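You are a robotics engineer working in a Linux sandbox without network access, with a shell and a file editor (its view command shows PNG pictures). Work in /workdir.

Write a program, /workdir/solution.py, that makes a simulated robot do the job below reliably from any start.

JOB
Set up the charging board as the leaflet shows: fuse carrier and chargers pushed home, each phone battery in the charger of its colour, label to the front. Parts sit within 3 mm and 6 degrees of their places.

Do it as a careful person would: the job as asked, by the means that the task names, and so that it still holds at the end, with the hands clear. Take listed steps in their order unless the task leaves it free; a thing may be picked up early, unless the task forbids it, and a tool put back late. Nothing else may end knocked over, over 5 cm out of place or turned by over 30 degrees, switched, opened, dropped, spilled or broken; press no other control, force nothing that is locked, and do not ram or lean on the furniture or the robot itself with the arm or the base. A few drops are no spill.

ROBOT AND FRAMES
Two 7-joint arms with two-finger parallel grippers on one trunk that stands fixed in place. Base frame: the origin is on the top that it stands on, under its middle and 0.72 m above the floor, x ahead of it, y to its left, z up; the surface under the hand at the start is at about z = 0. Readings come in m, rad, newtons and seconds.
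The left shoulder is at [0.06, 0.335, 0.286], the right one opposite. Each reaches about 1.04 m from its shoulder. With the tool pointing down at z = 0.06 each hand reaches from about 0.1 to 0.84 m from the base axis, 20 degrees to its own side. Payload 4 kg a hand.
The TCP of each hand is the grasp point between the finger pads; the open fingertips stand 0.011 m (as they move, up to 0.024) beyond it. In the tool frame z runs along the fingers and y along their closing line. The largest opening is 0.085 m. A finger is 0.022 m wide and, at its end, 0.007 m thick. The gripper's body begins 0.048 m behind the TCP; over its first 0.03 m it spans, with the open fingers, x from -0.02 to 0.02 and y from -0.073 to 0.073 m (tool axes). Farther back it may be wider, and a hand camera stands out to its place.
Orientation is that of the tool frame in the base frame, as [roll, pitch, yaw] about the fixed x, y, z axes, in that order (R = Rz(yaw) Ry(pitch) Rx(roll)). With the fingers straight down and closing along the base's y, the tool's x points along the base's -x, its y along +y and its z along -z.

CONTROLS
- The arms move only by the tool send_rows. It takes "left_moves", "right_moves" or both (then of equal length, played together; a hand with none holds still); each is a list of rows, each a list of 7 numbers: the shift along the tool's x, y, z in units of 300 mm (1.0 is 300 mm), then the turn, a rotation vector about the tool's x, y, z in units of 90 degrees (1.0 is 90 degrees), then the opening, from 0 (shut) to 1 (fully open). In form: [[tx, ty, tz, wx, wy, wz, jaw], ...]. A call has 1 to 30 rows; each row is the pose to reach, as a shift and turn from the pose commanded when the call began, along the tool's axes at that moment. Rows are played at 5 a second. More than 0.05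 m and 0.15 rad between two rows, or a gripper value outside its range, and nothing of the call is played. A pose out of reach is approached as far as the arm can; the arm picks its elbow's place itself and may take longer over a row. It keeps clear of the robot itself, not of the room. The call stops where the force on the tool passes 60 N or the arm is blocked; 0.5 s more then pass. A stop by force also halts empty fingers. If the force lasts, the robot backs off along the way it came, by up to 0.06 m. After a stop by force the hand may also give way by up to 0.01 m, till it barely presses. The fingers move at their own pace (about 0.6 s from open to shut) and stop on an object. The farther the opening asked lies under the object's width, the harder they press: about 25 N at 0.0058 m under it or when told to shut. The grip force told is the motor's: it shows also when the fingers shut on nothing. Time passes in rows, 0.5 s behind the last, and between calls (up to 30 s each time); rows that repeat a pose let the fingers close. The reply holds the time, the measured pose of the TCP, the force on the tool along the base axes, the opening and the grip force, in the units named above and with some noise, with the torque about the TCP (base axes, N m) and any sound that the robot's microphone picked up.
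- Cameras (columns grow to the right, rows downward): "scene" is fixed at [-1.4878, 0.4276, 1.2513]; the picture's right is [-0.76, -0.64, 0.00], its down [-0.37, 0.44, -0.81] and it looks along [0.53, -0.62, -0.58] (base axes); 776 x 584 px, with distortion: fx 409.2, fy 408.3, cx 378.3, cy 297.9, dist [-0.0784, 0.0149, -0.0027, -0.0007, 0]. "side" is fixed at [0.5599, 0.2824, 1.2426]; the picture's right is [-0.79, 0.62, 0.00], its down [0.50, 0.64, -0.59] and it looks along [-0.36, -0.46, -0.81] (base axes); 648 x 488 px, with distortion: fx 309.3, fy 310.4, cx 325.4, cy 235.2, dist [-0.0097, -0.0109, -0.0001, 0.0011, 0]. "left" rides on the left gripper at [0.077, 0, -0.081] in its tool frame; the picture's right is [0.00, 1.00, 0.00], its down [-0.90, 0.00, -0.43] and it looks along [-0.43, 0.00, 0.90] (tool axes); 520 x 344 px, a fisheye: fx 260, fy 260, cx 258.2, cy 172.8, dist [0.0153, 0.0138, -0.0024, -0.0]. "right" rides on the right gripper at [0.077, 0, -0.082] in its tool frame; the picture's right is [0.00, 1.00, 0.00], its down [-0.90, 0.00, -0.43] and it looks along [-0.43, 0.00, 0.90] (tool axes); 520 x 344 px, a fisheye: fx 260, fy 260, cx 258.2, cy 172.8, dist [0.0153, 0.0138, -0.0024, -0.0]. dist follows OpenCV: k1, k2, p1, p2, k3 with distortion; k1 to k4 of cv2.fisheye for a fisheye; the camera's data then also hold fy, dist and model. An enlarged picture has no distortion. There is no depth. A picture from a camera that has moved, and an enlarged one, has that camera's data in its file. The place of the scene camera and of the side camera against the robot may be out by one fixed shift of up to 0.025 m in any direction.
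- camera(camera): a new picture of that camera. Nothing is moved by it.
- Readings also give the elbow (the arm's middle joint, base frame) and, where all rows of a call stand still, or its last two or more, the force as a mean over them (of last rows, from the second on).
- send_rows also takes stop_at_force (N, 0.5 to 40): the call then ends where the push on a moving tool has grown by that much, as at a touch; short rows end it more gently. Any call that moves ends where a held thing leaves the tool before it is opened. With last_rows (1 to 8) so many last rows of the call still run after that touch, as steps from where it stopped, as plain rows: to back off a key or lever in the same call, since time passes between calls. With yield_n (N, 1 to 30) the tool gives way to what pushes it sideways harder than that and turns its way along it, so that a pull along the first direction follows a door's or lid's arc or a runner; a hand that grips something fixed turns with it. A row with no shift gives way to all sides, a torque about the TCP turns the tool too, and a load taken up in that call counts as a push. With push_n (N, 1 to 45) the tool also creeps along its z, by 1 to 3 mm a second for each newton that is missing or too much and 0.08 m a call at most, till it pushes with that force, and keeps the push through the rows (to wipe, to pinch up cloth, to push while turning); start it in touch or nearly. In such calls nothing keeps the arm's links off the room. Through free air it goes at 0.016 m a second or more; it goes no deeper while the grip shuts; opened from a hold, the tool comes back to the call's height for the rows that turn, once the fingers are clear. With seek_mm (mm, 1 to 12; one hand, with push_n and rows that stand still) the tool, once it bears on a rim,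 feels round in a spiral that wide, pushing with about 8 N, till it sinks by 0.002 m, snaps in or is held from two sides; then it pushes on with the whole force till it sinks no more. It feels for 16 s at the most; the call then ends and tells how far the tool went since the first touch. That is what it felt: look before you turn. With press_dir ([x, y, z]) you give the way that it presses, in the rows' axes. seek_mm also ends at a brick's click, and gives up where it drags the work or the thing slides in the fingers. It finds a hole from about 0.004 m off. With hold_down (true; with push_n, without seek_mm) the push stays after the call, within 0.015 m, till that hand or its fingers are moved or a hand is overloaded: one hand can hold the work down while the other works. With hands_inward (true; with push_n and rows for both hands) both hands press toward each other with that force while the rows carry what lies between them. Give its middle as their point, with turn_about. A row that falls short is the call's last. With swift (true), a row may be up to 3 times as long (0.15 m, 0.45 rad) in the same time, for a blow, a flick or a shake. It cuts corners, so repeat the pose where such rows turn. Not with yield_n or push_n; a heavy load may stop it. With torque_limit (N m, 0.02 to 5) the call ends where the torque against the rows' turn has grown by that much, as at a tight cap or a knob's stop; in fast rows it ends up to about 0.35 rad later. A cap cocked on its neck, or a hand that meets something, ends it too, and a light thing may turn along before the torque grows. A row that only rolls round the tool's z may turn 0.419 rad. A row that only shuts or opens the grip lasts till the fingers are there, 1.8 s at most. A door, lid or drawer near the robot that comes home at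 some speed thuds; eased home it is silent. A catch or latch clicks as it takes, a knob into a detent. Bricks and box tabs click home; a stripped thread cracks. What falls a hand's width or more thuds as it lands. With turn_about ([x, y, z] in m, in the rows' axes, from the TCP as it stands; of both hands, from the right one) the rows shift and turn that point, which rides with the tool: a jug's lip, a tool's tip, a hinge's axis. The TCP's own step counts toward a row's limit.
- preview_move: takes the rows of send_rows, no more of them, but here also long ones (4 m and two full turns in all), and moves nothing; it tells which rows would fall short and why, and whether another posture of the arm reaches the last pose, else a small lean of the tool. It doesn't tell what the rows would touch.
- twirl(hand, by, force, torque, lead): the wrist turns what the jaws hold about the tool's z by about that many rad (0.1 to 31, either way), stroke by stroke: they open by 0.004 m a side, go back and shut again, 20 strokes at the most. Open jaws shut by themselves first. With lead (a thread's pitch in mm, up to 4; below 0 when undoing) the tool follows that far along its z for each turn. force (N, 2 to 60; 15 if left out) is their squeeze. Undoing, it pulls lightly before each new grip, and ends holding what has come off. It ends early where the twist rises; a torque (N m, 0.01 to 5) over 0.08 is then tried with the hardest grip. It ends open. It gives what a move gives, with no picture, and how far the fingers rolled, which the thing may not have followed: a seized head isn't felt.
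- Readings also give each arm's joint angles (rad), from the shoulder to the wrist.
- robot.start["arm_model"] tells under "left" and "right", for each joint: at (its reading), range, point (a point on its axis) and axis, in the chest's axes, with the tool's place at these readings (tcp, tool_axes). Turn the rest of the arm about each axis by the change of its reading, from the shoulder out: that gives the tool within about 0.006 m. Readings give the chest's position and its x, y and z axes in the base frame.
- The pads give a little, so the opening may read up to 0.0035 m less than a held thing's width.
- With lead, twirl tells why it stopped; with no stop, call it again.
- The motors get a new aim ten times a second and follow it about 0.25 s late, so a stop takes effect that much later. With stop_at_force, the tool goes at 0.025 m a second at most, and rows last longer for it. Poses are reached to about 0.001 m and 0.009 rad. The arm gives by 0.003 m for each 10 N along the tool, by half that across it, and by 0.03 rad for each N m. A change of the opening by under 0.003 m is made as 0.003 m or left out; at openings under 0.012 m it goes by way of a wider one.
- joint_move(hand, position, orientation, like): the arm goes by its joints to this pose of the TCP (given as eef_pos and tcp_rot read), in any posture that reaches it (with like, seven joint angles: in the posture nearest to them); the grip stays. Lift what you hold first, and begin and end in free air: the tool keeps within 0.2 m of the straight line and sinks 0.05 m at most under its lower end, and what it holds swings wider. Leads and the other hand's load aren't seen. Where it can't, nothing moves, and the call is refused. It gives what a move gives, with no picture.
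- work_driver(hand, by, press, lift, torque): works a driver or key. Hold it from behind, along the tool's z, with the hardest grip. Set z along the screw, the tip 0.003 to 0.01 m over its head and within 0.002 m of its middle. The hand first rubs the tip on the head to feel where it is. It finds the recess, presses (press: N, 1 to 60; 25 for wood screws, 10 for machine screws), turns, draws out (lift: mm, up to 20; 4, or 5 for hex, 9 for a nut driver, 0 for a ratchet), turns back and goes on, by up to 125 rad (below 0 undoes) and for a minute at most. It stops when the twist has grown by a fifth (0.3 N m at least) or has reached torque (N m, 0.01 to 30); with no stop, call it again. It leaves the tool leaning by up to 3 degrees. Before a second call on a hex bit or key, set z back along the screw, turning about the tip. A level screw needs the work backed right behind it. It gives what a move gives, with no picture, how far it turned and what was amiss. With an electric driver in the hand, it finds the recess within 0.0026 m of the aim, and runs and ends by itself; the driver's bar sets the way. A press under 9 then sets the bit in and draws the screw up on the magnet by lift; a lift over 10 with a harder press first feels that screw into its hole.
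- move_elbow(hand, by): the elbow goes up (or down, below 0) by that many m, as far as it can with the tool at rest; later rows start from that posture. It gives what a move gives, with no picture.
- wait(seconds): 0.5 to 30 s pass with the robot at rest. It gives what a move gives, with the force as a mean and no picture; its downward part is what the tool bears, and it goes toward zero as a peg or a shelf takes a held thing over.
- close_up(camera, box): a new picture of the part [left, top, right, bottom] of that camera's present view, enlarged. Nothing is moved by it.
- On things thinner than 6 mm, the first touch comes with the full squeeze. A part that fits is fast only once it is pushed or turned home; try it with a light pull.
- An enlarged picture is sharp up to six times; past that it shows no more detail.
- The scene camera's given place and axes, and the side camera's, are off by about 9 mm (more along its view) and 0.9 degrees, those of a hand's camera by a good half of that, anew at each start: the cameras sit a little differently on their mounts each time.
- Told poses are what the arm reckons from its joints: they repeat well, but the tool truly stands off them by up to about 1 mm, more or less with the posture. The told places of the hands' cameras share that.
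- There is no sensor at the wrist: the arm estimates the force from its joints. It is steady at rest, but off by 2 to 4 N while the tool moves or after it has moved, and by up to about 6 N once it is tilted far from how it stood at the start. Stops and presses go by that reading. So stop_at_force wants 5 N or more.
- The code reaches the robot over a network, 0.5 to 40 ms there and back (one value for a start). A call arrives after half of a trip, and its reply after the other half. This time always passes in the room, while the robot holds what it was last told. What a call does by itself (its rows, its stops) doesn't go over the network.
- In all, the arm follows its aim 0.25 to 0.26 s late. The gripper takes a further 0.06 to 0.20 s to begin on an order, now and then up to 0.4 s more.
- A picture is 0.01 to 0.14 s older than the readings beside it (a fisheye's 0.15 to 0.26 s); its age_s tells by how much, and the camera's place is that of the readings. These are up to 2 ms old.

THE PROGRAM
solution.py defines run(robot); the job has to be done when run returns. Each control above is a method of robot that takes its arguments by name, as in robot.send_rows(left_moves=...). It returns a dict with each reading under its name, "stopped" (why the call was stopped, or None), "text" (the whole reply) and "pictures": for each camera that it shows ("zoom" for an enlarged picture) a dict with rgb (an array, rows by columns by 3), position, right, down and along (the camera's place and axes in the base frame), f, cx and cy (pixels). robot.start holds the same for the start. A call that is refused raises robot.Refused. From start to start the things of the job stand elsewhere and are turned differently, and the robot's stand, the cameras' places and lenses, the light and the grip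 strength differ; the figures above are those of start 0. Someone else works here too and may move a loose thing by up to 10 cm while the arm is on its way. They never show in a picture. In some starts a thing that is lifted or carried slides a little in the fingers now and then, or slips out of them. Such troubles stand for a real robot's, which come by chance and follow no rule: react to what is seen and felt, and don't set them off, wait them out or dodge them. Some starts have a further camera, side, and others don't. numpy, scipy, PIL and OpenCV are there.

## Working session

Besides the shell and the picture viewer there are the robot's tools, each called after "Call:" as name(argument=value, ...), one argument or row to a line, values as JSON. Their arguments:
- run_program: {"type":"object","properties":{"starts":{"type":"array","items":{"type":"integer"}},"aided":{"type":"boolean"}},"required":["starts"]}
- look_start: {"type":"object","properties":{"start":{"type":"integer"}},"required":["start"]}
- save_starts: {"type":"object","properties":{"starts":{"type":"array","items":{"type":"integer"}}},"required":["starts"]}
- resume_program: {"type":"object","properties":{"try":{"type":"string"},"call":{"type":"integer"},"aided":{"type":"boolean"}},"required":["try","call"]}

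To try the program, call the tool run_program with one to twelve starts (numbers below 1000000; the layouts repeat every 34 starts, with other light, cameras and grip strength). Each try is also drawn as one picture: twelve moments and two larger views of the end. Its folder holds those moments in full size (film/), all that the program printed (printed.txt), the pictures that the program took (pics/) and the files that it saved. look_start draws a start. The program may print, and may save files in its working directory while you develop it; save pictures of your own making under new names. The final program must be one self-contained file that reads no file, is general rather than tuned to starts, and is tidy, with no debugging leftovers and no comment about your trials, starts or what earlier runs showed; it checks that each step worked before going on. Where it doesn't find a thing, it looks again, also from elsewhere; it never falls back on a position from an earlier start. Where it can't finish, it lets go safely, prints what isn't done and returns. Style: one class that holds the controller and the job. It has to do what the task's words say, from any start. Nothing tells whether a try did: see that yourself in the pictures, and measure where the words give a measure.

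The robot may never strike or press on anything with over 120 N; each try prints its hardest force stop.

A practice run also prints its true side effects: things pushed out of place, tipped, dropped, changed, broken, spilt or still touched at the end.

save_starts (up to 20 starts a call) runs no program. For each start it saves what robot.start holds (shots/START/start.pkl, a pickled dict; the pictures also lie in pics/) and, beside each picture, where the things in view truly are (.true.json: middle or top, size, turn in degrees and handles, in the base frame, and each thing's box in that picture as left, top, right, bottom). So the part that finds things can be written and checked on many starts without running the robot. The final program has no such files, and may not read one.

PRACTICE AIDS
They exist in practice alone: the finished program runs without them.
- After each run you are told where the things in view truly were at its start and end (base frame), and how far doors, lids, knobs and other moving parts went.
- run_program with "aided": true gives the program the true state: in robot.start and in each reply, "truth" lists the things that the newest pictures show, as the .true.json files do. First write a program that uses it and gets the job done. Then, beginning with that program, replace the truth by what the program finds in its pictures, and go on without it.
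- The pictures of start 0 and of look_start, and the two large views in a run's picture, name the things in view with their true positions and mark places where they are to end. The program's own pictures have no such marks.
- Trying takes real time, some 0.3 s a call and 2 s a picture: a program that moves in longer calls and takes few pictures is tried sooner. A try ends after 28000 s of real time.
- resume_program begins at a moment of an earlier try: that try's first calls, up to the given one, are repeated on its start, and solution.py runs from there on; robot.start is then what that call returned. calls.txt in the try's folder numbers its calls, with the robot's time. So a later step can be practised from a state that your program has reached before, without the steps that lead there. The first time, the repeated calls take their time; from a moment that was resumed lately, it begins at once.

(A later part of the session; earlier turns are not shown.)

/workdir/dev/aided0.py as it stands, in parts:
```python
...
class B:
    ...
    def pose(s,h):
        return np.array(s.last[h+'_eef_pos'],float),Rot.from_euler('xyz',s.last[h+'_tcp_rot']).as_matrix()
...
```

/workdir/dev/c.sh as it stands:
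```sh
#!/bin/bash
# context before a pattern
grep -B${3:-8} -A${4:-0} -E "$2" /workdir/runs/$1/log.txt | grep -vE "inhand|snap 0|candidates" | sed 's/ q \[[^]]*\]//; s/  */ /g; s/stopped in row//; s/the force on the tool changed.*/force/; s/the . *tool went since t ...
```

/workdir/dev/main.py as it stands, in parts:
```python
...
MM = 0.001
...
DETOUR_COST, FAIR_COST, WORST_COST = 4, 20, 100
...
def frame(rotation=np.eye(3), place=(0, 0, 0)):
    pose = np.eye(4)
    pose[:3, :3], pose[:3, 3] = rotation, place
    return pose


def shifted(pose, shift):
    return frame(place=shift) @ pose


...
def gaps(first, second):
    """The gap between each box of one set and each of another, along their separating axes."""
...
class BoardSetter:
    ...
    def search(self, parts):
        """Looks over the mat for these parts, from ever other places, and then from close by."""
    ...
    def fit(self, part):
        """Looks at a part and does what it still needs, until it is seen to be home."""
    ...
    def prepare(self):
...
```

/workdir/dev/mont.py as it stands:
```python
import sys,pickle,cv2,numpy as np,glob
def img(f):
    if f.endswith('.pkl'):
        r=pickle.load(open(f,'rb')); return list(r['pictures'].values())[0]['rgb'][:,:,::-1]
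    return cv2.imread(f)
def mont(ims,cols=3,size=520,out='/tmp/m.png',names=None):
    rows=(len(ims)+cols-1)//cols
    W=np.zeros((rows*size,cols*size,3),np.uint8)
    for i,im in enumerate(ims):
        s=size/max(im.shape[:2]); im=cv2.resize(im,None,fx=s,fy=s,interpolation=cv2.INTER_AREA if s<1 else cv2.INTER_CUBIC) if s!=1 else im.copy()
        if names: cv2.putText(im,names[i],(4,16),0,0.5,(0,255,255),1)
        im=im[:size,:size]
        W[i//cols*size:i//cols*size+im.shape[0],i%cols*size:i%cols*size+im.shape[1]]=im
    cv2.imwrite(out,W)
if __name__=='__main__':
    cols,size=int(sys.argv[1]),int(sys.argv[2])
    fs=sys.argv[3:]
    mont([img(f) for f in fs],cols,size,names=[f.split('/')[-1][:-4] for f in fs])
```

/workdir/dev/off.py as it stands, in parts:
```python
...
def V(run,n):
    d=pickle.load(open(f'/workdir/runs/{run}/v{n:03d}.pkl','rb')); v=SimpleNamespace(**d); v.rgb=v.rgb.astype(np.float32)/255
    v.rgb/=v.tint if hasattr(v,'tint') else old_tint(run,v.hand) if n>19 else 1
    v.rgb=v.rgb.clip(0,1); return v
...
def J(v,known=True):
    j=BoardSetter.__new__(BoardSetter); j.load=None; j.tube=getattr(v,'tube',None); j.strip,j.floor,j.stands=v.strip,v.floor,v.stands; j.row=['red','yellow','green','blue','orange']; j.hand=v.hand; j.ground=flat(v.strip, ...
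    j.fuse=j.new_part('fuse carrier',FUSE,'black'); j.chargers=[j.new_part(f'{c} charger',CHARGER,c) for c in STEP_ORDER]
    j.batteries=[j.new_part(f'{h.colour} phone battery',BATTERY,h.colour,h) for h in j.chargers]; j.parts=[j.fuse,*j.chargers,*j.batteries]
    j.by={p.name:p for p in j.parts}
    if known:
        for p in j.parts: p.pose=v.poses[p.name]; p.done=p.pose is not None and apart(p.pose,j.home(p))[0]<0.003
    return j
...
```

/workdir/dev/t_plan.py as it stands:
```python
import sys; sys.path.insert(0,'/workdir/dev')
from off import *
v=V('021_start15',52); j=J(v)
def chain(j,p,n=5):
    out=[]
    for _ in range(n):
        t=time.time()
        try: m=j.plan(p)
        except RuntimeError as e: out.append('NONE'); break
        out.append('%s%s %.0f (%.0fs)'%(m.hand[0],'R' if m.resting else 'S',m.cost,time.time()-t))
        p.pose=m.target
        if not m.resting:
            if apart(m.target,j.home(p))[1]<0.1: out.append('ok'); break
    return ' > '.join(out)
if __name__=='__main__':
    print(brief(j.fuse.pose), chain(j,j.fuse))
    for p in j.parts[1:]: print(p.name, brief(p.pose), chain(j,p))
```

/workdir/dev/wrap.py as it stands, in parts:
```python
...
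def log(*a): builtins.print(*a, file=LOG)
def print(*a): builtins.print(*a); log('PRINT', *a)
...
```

Call:
run_program(
  starts=[32,33,56,57],
  aided=true,
)

```text
start 32: the program ran to its end; ended at 1765 s after 1435 calls; force stops 0; side effects: none; picture: runs/030_start32/film.png
truly, at the start (base frame, m): red phone battery middle [0.322, -0.351, 0.039], turned -90.0 degrees; yellow phone battery middle [0.322, -0.195, 0.039], turned -90.0 degrees; green phone battery middle [0.322, -0.403, 0.039], turned -90.0 degrees; blue phone battery middle [0.322, -0.247, 0.039], turned -90.0 degrees; orange phone battery middle [0.322, -0.299, 0.039], turned -90.0 degrees; fuse carrier middle [0.44, -0.36, 0.03], turned -90.0 degrees; red charger middle [0.322, 0.195, 0.044], turned -90.0 degrees; yellow charger middle [0.322, 0.055, 0.044], turned -90.0 degrees; green charger middle [0.322, 0.335, 0.044], turned -90.0 degrees; blue charger middle [0.322, 0.125, 0.044], turned -90.0 degrees; orange charger middle [0.322, 0.265, 0.044], turned -90.0 degrees; charging strip middle [0.458, -0.03, 0.037], turned -90.0 degrees; charging leaflet middle [0.675, -0.03, 0.133], turned -90.0 degrees; grey work mat middle [0.38, -0.03, 0.019], turned -90.0 degrees; glue tube middle [0.63, 0.25, 0.042], turned -90.0 degrees
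truly, at the end (base frame, m): red phone battery middle [0.467, 0.121, 0.111], turned -90.0 degrees; yellow phone battery middle [0.467, 0.056, 0.111], turned -90.0 degrees; green phone battery middle [0.468, -0.011, 0.111], turned -89.0 degrees; blue phone battery middle [0.468, -0.076, 0.111], turned -90.0 degrees; orange phone battery middle [0.468, -0.143, 0.111], turned -90.0 degrees; fuse carrier middle [0.46, -0.196, 0.061], turned -90.0 degrees; red charger middle [0.459, 0.122, 0.069], turned -90.0 degrees; yellow charger middle [0.459, 0.056, 0.069], turned -90.0 degrees; green charger middle [0.459, -0.01, 0.069], turned -90.0 degrees; blue charger middle [0.46, -0.076, 0.069], turned -90.0 degrees; orange charger middle [0.46, -0.142, 0.069], turned -90.0 degrees; blue cloth middle [0.273, 0.469, 0.021], its own corners [[0.346, 0.557, 0.001], [0.238, 0.537, 0.001], [0.216, 0.378, 0.001], [0.391, 0.474, 0.015]], 22% lying open; paste jar middle [0.63, 0.34, 0.036], turned -90.0 degrees; glue tube middle [0.63, 0.25, 0.042], turned -90.0 degrees; service tray middle [0.62, 0.56, 0.015], turned -90.0 degrees; contact spray can middle [0.735, 0.363, 0.062], turned -90.0 degrees
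fuse carrier: it slipped out of the fingers; looking again
yellow charger: it slipped out of the fingers; looking again
red charger: it slipped out of the fingers; looking again
orange charger: it slipped out of the fingers; looking again
blue charger: it slipped out of the fingers; looking again
green charger: it slipped out of the fingers; looking again
yellow phone battery: it slipped out of the fingers; looking again
red phone battery: it slipped out of the fingers; looking again
orange phone battery: it slipped out of the fingers; looking again
blue phone battery: it slipped out of the fingers; looking again
green phone battery: it slipped out of the fingers; looking again
green phone battery: the fingers cannot get at it; looking again
green phone battery: the fingers cannot get at it; looking again
green phone battery: it is no longer where it was; looking again
GAVE UP the green phone battery could not be fitted
Not done: green phone battery

start 33: the program ran to its end; ended at 1924 s after 1569 calls; force stops 0; side effects: none; picture: runs/030_start33/film.png
truly, at the start (base frame, m): red phone battery middle [0.322, -0.351, 0.039], turned -90.0 degrees; yellow phone battery middle [0.322, -0.195, 0.039], turned -90.0 degrees; green phone battery middle [0.322, -0.403, 0.039], turned -90.0 degrees; blue phone battery middle [0.322, -0.247, 0.039], turned -90.0 degrees; orange phone battery middle [0.322, -0.299, 0.039], turned -90.0 degrees; fuse carrier middle [0.44, -0.36, 0.03], turned -90.0 degrees; red charger middle [0.322, 0.195, 0.044], turned -90.0 degrees; yellow charger middle [0.322, 0.055, 0.044], turned -90.0 degrees; green charger middle [0.322, 0.335, 0.044], turned -90.0 degrees; blue charger middle [0.322, 0.125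, 0.044], turned -90.0 degrees; orange charger middle [0.322, 0.265, 0.044], turned -90.0 degrees; charging strip middle [0.458, -0.03, 0.037], turned -90.0 degrees; grey work mat middle [0.38, -0.03, 0.019], turned -90.0 degrees; charging leaflet middle [0.675, -0.03, 0.133], turned -90.0 degrees; glue tube middle [0.63, 0.25, 0.042], turned -90.0 degrees; paste jar middle [0.63, 0.34, 0.036], turned -90.0 degrees
truly, at the end (base frame, m): red phone battery middle [0.468, 0.122, 0.111], turned -91.0 degrees; yellow phone battery middle [0.468, 0.056, 0.111], turned -90.0 degrees; green phone battery middle [0.468, -0.01, 0.111], turned -90.0 degrees; blue phone battery middle [0.468, -0.076, 0.111], turned -90.0 degrees; orange phone battery middle [0.467, -0.143, 0.111], turned -90.0 degrees; fuse carrier middle [0.459, -0.196, 0.061], turned -90.0 degrees; red charger middle [0.46, 0.122, 0.069], turned -90.0 degrees; yellow charger middle [0.46, 0.056, 0.069], turned -90.0 degrees; green charger middle [0.459, -0.01, 0.069], turned -90.0 degrees; blue charger middle [0.459, -0.076, 0.069], turned -90.0 degrees; orange charger middle [0.459, -0.142, 0.069], turned -90.0 degrees; blue cloth middle [0.273, 0.469, 0.021], its own corners [[0.346, 0.557, 0.001], [0.238, 0.537, 0.001], [0.216, 0.378, 0.001], [0.391, 0.474, 0.015]], 22% lying open; paste jar middle [0.63, 0.34, 0.036], turned -90.0 degrees; glue tube middle [0.63, 0.25, 0.042], turned -90.0 degrees; service tray middle [0.62, 0.56, 0.015], turned -90.0 degrees; contact spray can middle [0.735, 0.363, 0.062], turned -90.0 degrees
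fuse carrier: it slipped out of the fingers; looking again
yellow charger: it slipped out of the fingers; looking again
red charger: it slipped out of the fingers; looking again
orange charger: it slipped out of the fingers; looking again
blue charger: it slipped out of the fingers; looking again
green charger: it slipped out of the fingers; looking again
yellow phone battery: it slipped out of the fingers; looking again
red phone battery: it slipped out of the fingers; looking again
orange phone battery: it slipped out of the fingers; looking again
blue phone battery: it slipped out of the fingers; looking again
green phone battery: it slipped out of the fingers; looking again
The charging board is set up.

start 56: the program ran to its end; ended at 1868 s after 1568 calls; force stops 0; side effects: none; picture: runs/030_start56/film.png
truly, at the start (base frame, m): red phone battery middle [0.322, -0.351, 0.039], turned -90.0 degrees; yellow phone battery middle [0.322, -0.195, 0.039], turned -90.0 degrees; green phone battery middle [0.322, -0.403, 0.039], turned -90.0 degrees; blue phone battery middle [0.322, -0.247, 0.039], turned -90.0 degrees; orange phone battery middle [0.322, -0.299, 0.039], turned -90.0 degrees; fuse carrier middle [0.44, -0.36, 0.03], turned -90.0 degrees; red charger middle [0.322, 0.195, 0.044], turned -90.0 degrees; yellow charger middle [0.322, 0.055, 0.044], turned -90.0 degrees; green charger middle [0.322, 0.335, 0.044], turned -90.0 degrees; blue charger middle [0.322, 0.125, 0.044], turned -90.0 degrees; orange charger middle [0.322, 0.265, 0.044], turned -90.0 degrees; charging strip middle [0.458, -0.03, 0.037], turned -90.0 degrees; glue tube middle [0.63, 0.25, 0.042], turned -90.0 degrees; grey work mat middle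 [0.38, -0.03, 0.019], turned -90.0 degrees; charging leaflet middle [0.675, -0.03, 0.133], turned -90.0 degrees; paste jar middle [0.63, 0.34, 0.036], turned -90.0 degrees
truly, at the end (base frame, m): red phone battery middle [0.471, 0.121, 0.111], turned -91.0 degrees; yellow phone battery middle [0.47, 0.055, 0.111], turned -91.0 degrees; green phone battery middle [0.471, -0.011, 0.111], turned -91.0 degrees; blue phone battery middle [0.47, -0.077, 0.111], turned -91.0 degrees; orange phone battery middle [0.469, -0.143, 0.111], turned -92.0 degrees; fuse carrier middle [0.46, -0.196, 0.061], turned -91.0 degrees; red charger middle [0.463, 0.122, 0.069], turned -91.0 degrees; yellow charger middle [0.463, 0.056, 0.069], turned -91.0 degrees; green charger middle [0.462, -0.011, 0.069], turned -91.0 degrees; blue charger middle [0.462, -0.076, 0.069], turned -91.0 degrees; orange charger middle [0.461, -0.142, 0.069], turned -91.0 degrees; blue cloth middle [0.273, 0.469, 0.021], its own corners [[0.346, 0.557, 0.001], [0.238, 0.537, 0.001], [0.216, 0.378, 0.001], [0.391, 0.474, 0.015]], 22% lying open; paste jar middle [0.63, 0.34, 0.036], turned -90.0 degrees; glue tube middle [0.63, 0.25, 0.042], turned -90.0 degrees; service tray middle [0.62, 0.56, 0.015], turned -90.0 degrees; contact spray can middle [0.735, 0.363, 0.062], turned -90.0 degrees
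fuse carrier: it slipped out of the fingers; looking again
yellow charger: it slipped out of the fingers; looking again
yellow charger: it slipped out of the fingers; looking again
red charger: it slipped out of the fingers; looking again
orange charger: it slipped out of the fingers; looking again
orange charger: it slipped out of the fingers; looking again
blue charger: it slipped out of the fingers; looking again
green charger: it slipped out of the fingers; looking again
yellow phone battery: it slipped out of the fingers; looking again
red phone battery: it slipped out of the fingers; looking again
red phone battery: something is in the way of the fingers; looking again
red phone battery: something is in the way of the fingers; looking again
red phone battery: it slipped out of the fingers; looking again
orange phone battery: it slipped out of the fingers; looking again
orange phone battery: the fingers did not close on it; looking again
blue phone battery: it slipped out of the fingers; looking again
green phone battery: it slipped out of the fingers; looking again
green phone battery: something is in the way of the fingers; looking again
green phone battery: something is in the way of the fingers; looking again
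green phone battery: it is no longer where it was; looking again
The charging board is set up.

start 57: the program ran to its end; ended at 1932 s after 1586 calls; force stops 0; side effects: none; picture: runs/030_start57/film.png
truly, at the start (base frame, m): red phone battery middle [0.322, -0.351, 0.039], turned -90.0 degrees; yellow phone battery middle [0.322, -0.195, 0.039], turned -90.0 degrees; green phone battery middle [0.322, -0.403, 0.039], turned -90.0 degrees; blue phone battery middle [0.322, -0.247, 0.039], turned -90.0 degrees; orange phone battery middle [0.322, -0.299, 0.039], turned -90.0 degrees; fuse carrier middle [0.44, -0.36, 0.03], turned -90.0 degrees; red charger middle [0.322, 0.195, 0.044], turned -90.0 degrees; yellow charger middle [0.322, 0.055, 0.044], turned -90.0 degrees; green charger middle [0.322, 0.335, 0.044], turned -90.0 degrees; blue charger middle [0.322, 0.125, 0.044], turned -90.0 degrees; orange charger middle [0.322, 0.265, 0.044], turned -90.0 degrees; charging strip middle [0.458, -0.03, 0.037], turned -90.0 degrees; glue tube middle [0.63, 0.25, 0.042], turned -90.0 degrees; grey work mat middle [0.38, -0.03, 0.019], turned -90.0 degrees; charging leaflet middle [0.675, -0.03, 0.133], turned -90.0 degrees; paste jar middle [0.63, 0.34, 0.036], turned -90.0 degrees
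truly, at the end (base frame, m): red phone battery middle [0.47, 0.121, 0.111], turned -90.0 degrees; yellow phone battery middle [0.47, 0.055, 0.111], turned -91.0 degrees; green phone battery middle [0.469, -0.011, 0.111], turned -90.0 degrees; blue phone battery middle [0.469, -0.077, 0.111], turned -90.0 degrees; orange phone battery middle [0.469, -0.143, 0.111], turned -90.0 degrees; fuse carrier middle [0.46, -0.197, 0.061], turned -90.0 degrees; red charger middle [0.461, 0.121, 0.069], turned -90.0 degrees; yellow charger middle [0.461, 0.055, 0.069], turned -90.0 degrees; green charger middle [0.461, -0.011, 0.069], turned -90.0 degrees; blue charger middle [0.461, -0.077, 0.069], turned -90.0 degrees; orange charger middle [0.461, -0.143, 0.069], turned -90.0 degrees; blue cloth middle [0.273, 0.469, 0.021], its own corners [[0.346, 0.557, 0.001], [0.238, 0.537, 0.001], [0.216, 0.378, 0.001], [0.391, 0.474, 0.015]], 22% lying open; paste jar middle [0.63, 0.34, 0.036], turned -90.0 degrees; glue tube middle [0.63, 0.25, 0.042], turned -90.0 degrees; service tray middle [0.62, 0.56, 0.015], turned -90.0 degrees; contact spray can middle [0.735, 0.363, 0.062], turned -90.0 degrees
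fuse carrier: it slipped out of the fingers; looking again
yellow charger: it slipped out of the fingers; looking again
red charger: it slipped out of the fingers; looking again
orange charger: it slipped out of the fingers; looking again
blue charger: it slipped out of the fingers; looking again
green charger: it slipped out of the fingers; looking again
yellow phone battery: it slipped out of the fingers; looking again
yellow phone battery: its seat is not where it was; looking again
red phone battery: it slipped out of the fingers; looking again
red phone battery: its seat is not where it was; looking again
orange phone battery: it slipped out of the fingers; looking again
blue phone battery: it slipped out of the fingers; looking again
green phone battery: it slipped out of the fingers; looking again
The charging board is set up.
```

```bash
cd /workdir; python3 dev/drops.py '030*' | cut -c1-250; grep -E "green phone" runs/030_start32/log.txt | grep -E "plan|PRINT|inspect" | tail -24 | sed 's/  */ /g; s/green phone battery//' | cut -c1-150
```

```text
== 030_start32
red charge: @397,210,35/t90 lR12 @294,-80,35/t90 lS13 @459,122,78/t0 press @459,122,69/t0
blue charg: @265,-19,37/t50 searc rS6 @459,-76,75/t0 press @460,-76,69/t0
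red phone : @318,-351,38/t10 rS6 @467,121,111/t0 press
blue phone: @296,-247,22/t107 rR23 @291,-79,15/t90 lR23 @290,-80,15/t90 lS19 @468,-77,111/t0 rS4 @468,-76,111/t0
green phon: @281,-484,3/t90 searc !the fingers ca rR19 @291,-79,15/t90 !the fingers ca rR24 @290,-81,15/t90 rR28 rR23 @289,-81,15/t90 rR26 !it is no longe @254,-16,15/t90 rS20 @467,-10,111/t180 rR20 @290,-79,29/t90 rS8 @468,-11,111/t0 press
PRINT GAVE UP the green phone battery could not be fitted
PRINT Not done: green phone battery
== 030_start33
fuse carri: @480,-325,20/t90 rS17 @460,-196,68/t1 rS2 @460,-196,61/t0
yellow cha: @381,41,43/t119 lR12 @294,-79,39/t90 lS9 @460,56,74/t0 press @460,56,69/t0
red charge: @381,120,43/t124 searc lR13 @297,-80,39/t90 lS10 @460,122,75/t1 press @460,122,69/t0
green char: @370,99,39/t90 lR14 @295,-79,39/t90 rS12 @460,-11,75/t0 press @460,-11,69/t0
red phone : @441,36,111/t0 searc lS2 @468,122,111/t0
orange pho: @318,-292,43/t25(e5) searc rR22 @290,-83,29/t90 rS9 @467,-143,111/t0 press
blue phone: @309,-247,46/t30(e12) rR16 @293,-83,29/t90 rS12 @467,-77,111/t0 rS4 @468,-76,111/t0
green phon: @240,-509,3/t90 searc rR20 @289,-81,15/t90 rS18 @467,-10,111/t0 rS4 @468,-10,111/t0
PRINT The charging board is set up.
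== 030_start56
yellow cha: @319,59,44/t0 lS3 @378,75,42/t131 lR13 @286,-80,39/t90 rS9 @463,56,75/t0 press @463,56,69/t0
orange cha: @384,83,39/t14 lS2 @380,49,42/t46 lS4 @461,-142,69/t0
yellow pho: @450,22,111/t0 searc lS2 @471,55,111/t0
red phone : @281,-331,15/t90 rR21 @291,-81,15/t90 rS17 !something is i rS17 !something is i rR18 @292,-81,15/t90 rS18 @294,-82,15/t90 rR18 @259,-81,15/t90 lS19 @471,121,111/t0 press
orange pho: @266,-346,15/t90 rR20 !the fingers di @245,-395,15/t90 rS18 @469,-142,111/t0 press
blue phone: @323,-274,42/t90 rS12 @470,-76,111/t0 press @470,-77,111/t0
green phon: @360,-197,15/t90 rR17 @293,-80,15/t90 rS17 !something is i rS17 !something is i rS18 @471,-11,111/t180 rR18 !it is no longe rR18 @294,-80,29/t90 rS12 @470,-12,111/t1 rS2 @471,-11,111/t1
PRINT The charging board is set up.
== 030_start57
fuse carri: @462,-379,20/t90 rS15 @460,-196,67/t0 press @460,-196,61/t0
red charge: @380,129,35/t92 lR14 @295,-79,35/t90 lS13 @460,122,74/t1 press @460,122,69/t0
green char: @384,108,40/t68 lS10 @461,-10,74/t1 press @461,-11,69/t0
yellow pho: @293,-165,15/t90 rR20 @292,-80,15/t90 rS18 @469,55,111/t180 lR18 @290,-80,29/t90 rS12 !its seat is no @374,-8,15/t90 rR19 @292,-80,15/t90 rS19 @469,55,111/t1 lS4 @470,55,111/t0
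red phone : @287,-464,3/t90 searc rS18 @470,122,111/t180 lR17 @291,-79,29/t90 rS12 !its seat is no @291,-80,29/t90 rS12 @470,121,111/t0 press
blue phone: @322,-289,40/t119 rR14 @292,-80,29/t90 rS12 @469,-77,111/t0 press
green phon: @289,-526,17/t90 searc rS10 @469,-11,111/t0 press
PRINT The charging board is set up.
PRINT : the fingers cannot get at it; looking again
 inspect 1.2s  True [ 281.4 -484.8 3.2][ 121.6 -90. -113.6] c[ 281.4 -484.8 3.2] TRUE [ 281. -484. 3.] yaw -172.0 tilt 90
 plan 6.6s  right cost 19.1 open 67.0 rest True grip [18.1 0. 0. ][-90. 0. 90.] target [290.6 -80. 15.2][135. -90. 0.]
 inspect 1.3s  True [292.1 -79.2 13.7][ -68.8 -88.9 -156.5] c[292.1 -79.2 13.7] TRUE [291. -79. 15.] yaw -45.0 tilt 90
PRINT : the fingers cannot get at it; looking again
 inspect 1.4s  True [291.8 -79.1 14.1][ -82.1 -89.1 -143.2] c[291.8 -79.1 14.1] TRUE [291. -79. 15.] yaw -45.0 tilt 90
 plan 13.8s  right cost 23.7 open 67.0 rest True grip [ 18.1 -13.2 0. ][-90. 0. 90.] target [290.5 -80. 15.2][135. -90. 0.]
 inspect 1.4s  True [291.3 -80.9 14. ][ -69.5 -89.2 -155.5] c[291.3 -80.9 14. ] TRUE [290. -81. 15.] yaw -45.0 tilt 90
 plan 14.9s  right cost 28.2 open 67.0 rest True grip [20.2 -5.2 0. ][-90. 0. 75.] target [290.5 -80. 15.2][135. -90. 0.]
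 inspect 1.4s  True [291.4 -80.4 14.1][ -82.2 -89.2 -142.6] c[291.4 -80.4 14.1] TRUE [290. -81. 15.] yaw -45.0 tilt 90
 plan 15.2s  right cost 22.9 open 67.0 rest True grip [18.1 -6.6 0. ][-90. 0. 90.] target [290.5 -80. 15.2][135. -90. 0.]
 inspect 1.4s  True [290.4 -80.1 14.1][-102.3 -88.8 -122.6] c[290.4 -80.1 14.1] TRUE [289. -81. 15.] yaw -45.0 tilt 90
 plan 15.2s  right cost 25.7 open 67.0 rest True grip [20.2 -5.2 0. ][-90. 0. 75.] target [290.5 -80. 15.2][135. -90. 0.]
PRINT : it is no longer where it was; looking again
 inspect 1.4s  True [255. -16. 14.5][ -90.4 -89.4 -133.2] c[255. -16. 14.5] TRUE [254. -16. 15.] yaw -44.0 tilt 90
 inspect 3.7s  True [255. -16. 14.5][ -90.4 -89.4 -133.2] c[255. -16. 14.5] TRUE [254. -16. 15.] yaw -44.0 tilt 90
 plan 0.1s  right cost 19.7 open 48.0 rest False grip [18.9 0. 29.4][180. 30. 0.] target [468.6 -10.2 110.8][ 0. 0. -179.6]
 inspect 1.5s  True [468.5 -9.9 110.5][-180. 0.7 -179.8] c[468.5 -9.9 110.5] TRUE [467. -10. 111.] yaw 0.0 tilt 180
 plan 7.3s  right cost 19.8 open 19.8 rest True grip [ 0. -20.8 -30. ][ 0. 60. 90.] target [290.1 -80. 29.3][-90. -0. 45.]
 inspect 1.4s  True [291.2 -78.4 28.1][-89.8 -1.2 45.8] c[291.2 -78.4 28.1] TRUE [290. -79. 29.] yaw 83.0 tilt 90
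 plan 0.2s  right cost 8.3 open 19.8 rest False grip [ 0. -18.7 26.4][180. -45. 90.] target [468.1 -10. 110.8][0. 0. 0.4]
 inspect 1.5s  True [468.7 -10.3 110.3][ 0.2 -0.2 1.2] c[468.7 -10.3 110.3] TRUE [468. -11. 111.] yaw 1.0 tilt 0
PRINT GAVE UP the  could not be fitted
PRINT Not done: 
```

```bash
cd /workdir && dev/e <<'EOF'
rep("""        part.pose = pose
        for other in self.parts:
            loose""","""        part.pose = shifted(pose, -Z * min(0, gaps(pose @ part.kind.solid, self.ground).min()))
        for other in self.parts:
            loose""")
rep("ATTEMPTS = 12","ATTEMPTS = 16")
EOF
cat > dev/tmp_a.py <<'EOF'
from off import *
from t_plan import chain
import re
for run,name in (('030_start32','green phone battery'),('030_start56','red phone battery'),('030_start56','green phone battery')):
    L=open(f'/workdir/runs/{run}/log.txt').read().split('\n'); n=None; k=0
    for i,l in enumerate(L):
        if l.strip().startswith('snap'): n=int(l.split('v')[-1])
        m=re.search(r'inspect \S+ '+name+r' True \[(.*?)\]\[(.*?)\].*tilt 90',l)
        if m and k<3:
            k+=1; v=V(run,n); out=[]
            for lift in (0,1):
                j=J(v); p=j.by[name]; p.pose=frame(Rotation.from_euler('xyz',np.array(m[2].split(),float),degrees=True).as_matrix(),np.array(m[1].split(),float)*MM)
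                g=gaps(p.pose@p.kind.solid,j.ground).min()
                if lift: p.pose=shifted(p.pose,-Z*min(0,g))
                out.append(chain(j,p,1))
            print(run,name[:5],m[1],'gap %.1f floor %.1f'%(g/MM,j.floor/MM),out,flush=True)
EOF
cd dev; python3 tmp_a.py
```

```text
030_start32 green  281.6 -485.     0.9 gap -2.8 floor 12.3 ['NONE', 'rR 19 (7s)']
030_start32 green  281.4 -484.8    3.2 gap 0.0 floor 12.3 ['rR 19 (7s)', 'rR 19 (7s)']
030_start32 green 292.1 -79.2  13.7 gap -2.0 floor 12.3 ['NONE', 'rS 18 (0s)']
030_start56 red p  281.8 -331.5   14.7 gap -0.1 floor 11.8 ['rR 21 (11s)', 'rR 21 (11s)']
030_start56 red p  281.8 -331.5   14.7 gap -0.1 floor 11.8 ['rR 21 (12s)', 'rR 21 (12s)']
030_start56 red p 291.4 -80.9  14.7 gap -0.0 floor 11.8 ['rS 17 (0s)', 'rS 17 (0s)']
030_start56 green  360.5 -196.7   14.7 gap -0.0 floor 11.8 ['rR 17 (7s)', 'rR 17 (7s)']
030_start56 green  360.5 -196.7   14.7 gap -0.0 floor 11.8 ['rR 17 (8s)', 'rR 17 (8s)']
030_start56 green 293.7 -80.2  14.7 gap -0.4 floor 11.8 ['rS 17 (0s)', 'rS 17 (0s)']
```

```bash
cd /workdir && dev/c.sh 030_start56 'in the way of' 9 0 170 | grep -E "plan|remeasure|stop_at" | head -12 | sed 's/phone battery//'; dev/c.sh 030_start57 'PRINT.*seat is not' 5 0 170 | grep -E "check_grip|remeasure|check_seat" | head
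```

```text
 plan 0.1s red  right cost 17.3 open 48.0 rest False grip [21.9 0. 25.7][180. 45. 0.] target [472. 121.3 110.3][ 0. 0. 179.4]
 remeasure 0.0s red  True 0.88 [291.4 -81.1 14.7][ 2.2 -90. 177.3] c[291.4 -81.1 14.7] TRUE [291. -81. 15.] yaw 0.0 tilt 90
 .892 1013.8 4 r [317.1 -81.1 40.6] F [0.2, 0.6, 3.9] w48.5 el0.40 {'stop_at_force': 8} [" 4 (right hand): force
 plan 0.1s red  right cost 17.3 open 48.0 rest False grip [21.9 0. 25.7][180. 45. 0.] target [472. 121.3 110.3][ 0. 0. 179.4]
 remeasure 0.0s red  True 0.89 [291.3 -80.9 14.7][ 8.7 -90. 170.9] c[291.3 -80.9 14.7] TRUE [291. -81. 15.] yaw 0.0 tilt 90
 .917 1039.5 4 r [316.7 -80.4 40.8] F [0.0, 2.1, 1.8] w48.5 el0.39 {'stop_at_force': 8} [" 4 (right hand): force
 plan 0.1s green  right cost 17.3 open 48.0 rest False grip [21.9 0. 25.7][180. 45. 0.] target [470.8 -10.7 110.3][ 0. 0. 179.4]
 remeasure 0.0s green  True 0.90 [293.5 -80.1 14.7][ -31.4 -89.4 -148.5] c[293.5 -80.1 14.7] TRUE [293. -80. 15.] yaw 0.0 tilt 90
 .1351 1593.5 4 r [318.7 -80. 40.5] F [-0.1, -0.8, 0.6] w48.1 el0.40 {'stop_at_force': 8} [" 4 (right hand): force
 plan 0.1s green  right cost 17.3 open 48.0 rest False grip [21.9 0. 25.7][180. 45. 0.] target [471.1 -10.5 110.3][ 0. 0. 179.4]
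 remeasure 0.0s green  True 0.87 [293.5 -80.3 14.7][ -23.2 -89.7 -156.7] c[293.5 -80.3 14.7] TRUE [293. -80. 15.] yaw 0.0 tilt 90
 .1376 1619.3 4 r [318.8 -80.3 41.5] F [-3.8, 1.0, 2.8] w48.1 el0.39 {'stop_at_force': 8} [" 4 (right hand): force
 check_grip 0.1s grip [ 0. -14.4 22. ][180. -60. 90.] c[466.9 55.5 150.6] TRUE [467. 56. 151.] yaw 0.0 tilt 0
 remeasure 0.0s yellow charger False 0.22 [459.9 55.6 73.3][ 0. 0. -0.4] c[459.9 55.6 68.8] TRUE [461. 55. 69.] yaw 0.0 tilt 0
 check_seat 0.0s False home [467.9 55.5 110.8][ 0. 0. -0.4]
 check_grip 0.0s grip [ 0. -12.8 26. ][180. -45. 90.] c[469.4 121.5 188.9] TRUE [469. 121. 190.] yaw -1.0 tilt 0
 remeasure 0.0s red charger False 0.00 [461.3 121.6 73.3][ 0. 0. -0.3] c[461.3 121.6 68.8] TRUE [461. 121. 69.] yaw 0.0 tilt 0
 check_seat 0.0s False home [469.3 121.5 110.8][ 0. 0. -0.3]
```

```bash
cd /workdir && dev/e <<'EOF'
rep("self.setbacks = (RuntimeError, robot.Refused)","self.setbacks = (RuntimeError, ValueError, robot.Refused)")
rep("""            for part in self.parts + self.batteries:
                self.fit(part)
""","""            for part in self.parts:
                self.fit(part)
            for battery in self.batteries:  # they sit loosely, so each gets a last look
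                self.fit(battery)
""")
rep("""    def prepare(self):
""","""    def prepare(self):
        \"\"\"Measures both cameras and the strip, reads the leaflet and finds all the parts.\"\"\"
""")
rep("DETOUR_COST, FAIR_COST, WORST_COST = 4, 20, 100","DETOUR_COST, FAIR_COST, WORST_COST = 4, 20, 100  # costs of a move; a plain one costs about 3")
rep("HEADROOM = 25 * MM","HEADROOM = 25 * MM  # kept between the hand or its load and the tallest thing")
rep("ATTEMPTS = 16","ATTEMPTS = 16  # looks at one part before giving up")
EOF
cp dev/main.py solution.py; cp dev/main.py dev/main_v5.py; python3 -c "import ast;ast.parse(open('solution.py').read())"; grep -nE "open\(|pickle|truth|trial|start [0-9]|debug|TODO" solution.py; grep -n "#" solution.py | cut -c1-120; awk 'length>100' solution.py | wc -l; wc -l solution.py
```

```text
24:# The robot.
29:STRETCH = 24  # rows in a call, so that it stays under half a turn
32:# The kit. The strip's frame lies on its top face, in the middle socket.
35:          'green': (128, 30, 0.32), 'blue': (222, 16, 0.38)}  # hue, its spread, least vividness
43:# The job.
44:ATTEMPTS = 16  # looks at one part before giving up
45:HEADROOM = 25 * MM  # kept between the hand or its load and the tallest thing
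46:SURE, RECOGNISED, GLIMPSED = 0.5, 0.33, 0.25  # scores of a model's fit to pictures
47:DETOUR_COST, FAIR_COST, WORST_COST = 4, 20, 100  # costs of a move; a plain one costs about 3
50:# ------------------------------------------------------------------------------------ geometry
145:# --------------------------------------------------------------------------------- arm and hand
216:# ------------------------------------------------------------------------------------ the parts
245:# bulk: size of its patch of colour; plain: its least score from close by; sunk: below this a stand
246:# may hide it; rim, entry: this far short of home it stands on its seat's rim, and has entered;
247:# push: force that seats it; headings: ways round that it enters.
297:# ------------------------------------------------------------------------------------- pictures
508:# A fit is free, or keeps a part flat on the floor. Its rounds look for edges within ever shorter
509:# reaches (mm). A search goes in stages, and each keeps so many of its best fits for the next.
632:# -------------------------------------------------------------------------- controller and job
667:    # What is known of the robot and of the table.
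718:    # Moving.
836:    # Looking.
939:            ways = (pose, pose @ frame(turn(X * np.pi)))  # on its label, both ends look alike
1012:    # Planning.
1089:    # Handling.
1222:    # The job.
1272:            for battery in self.batteries:  # they sit loosely, so each gets a last look
0
1286 solution.py
```

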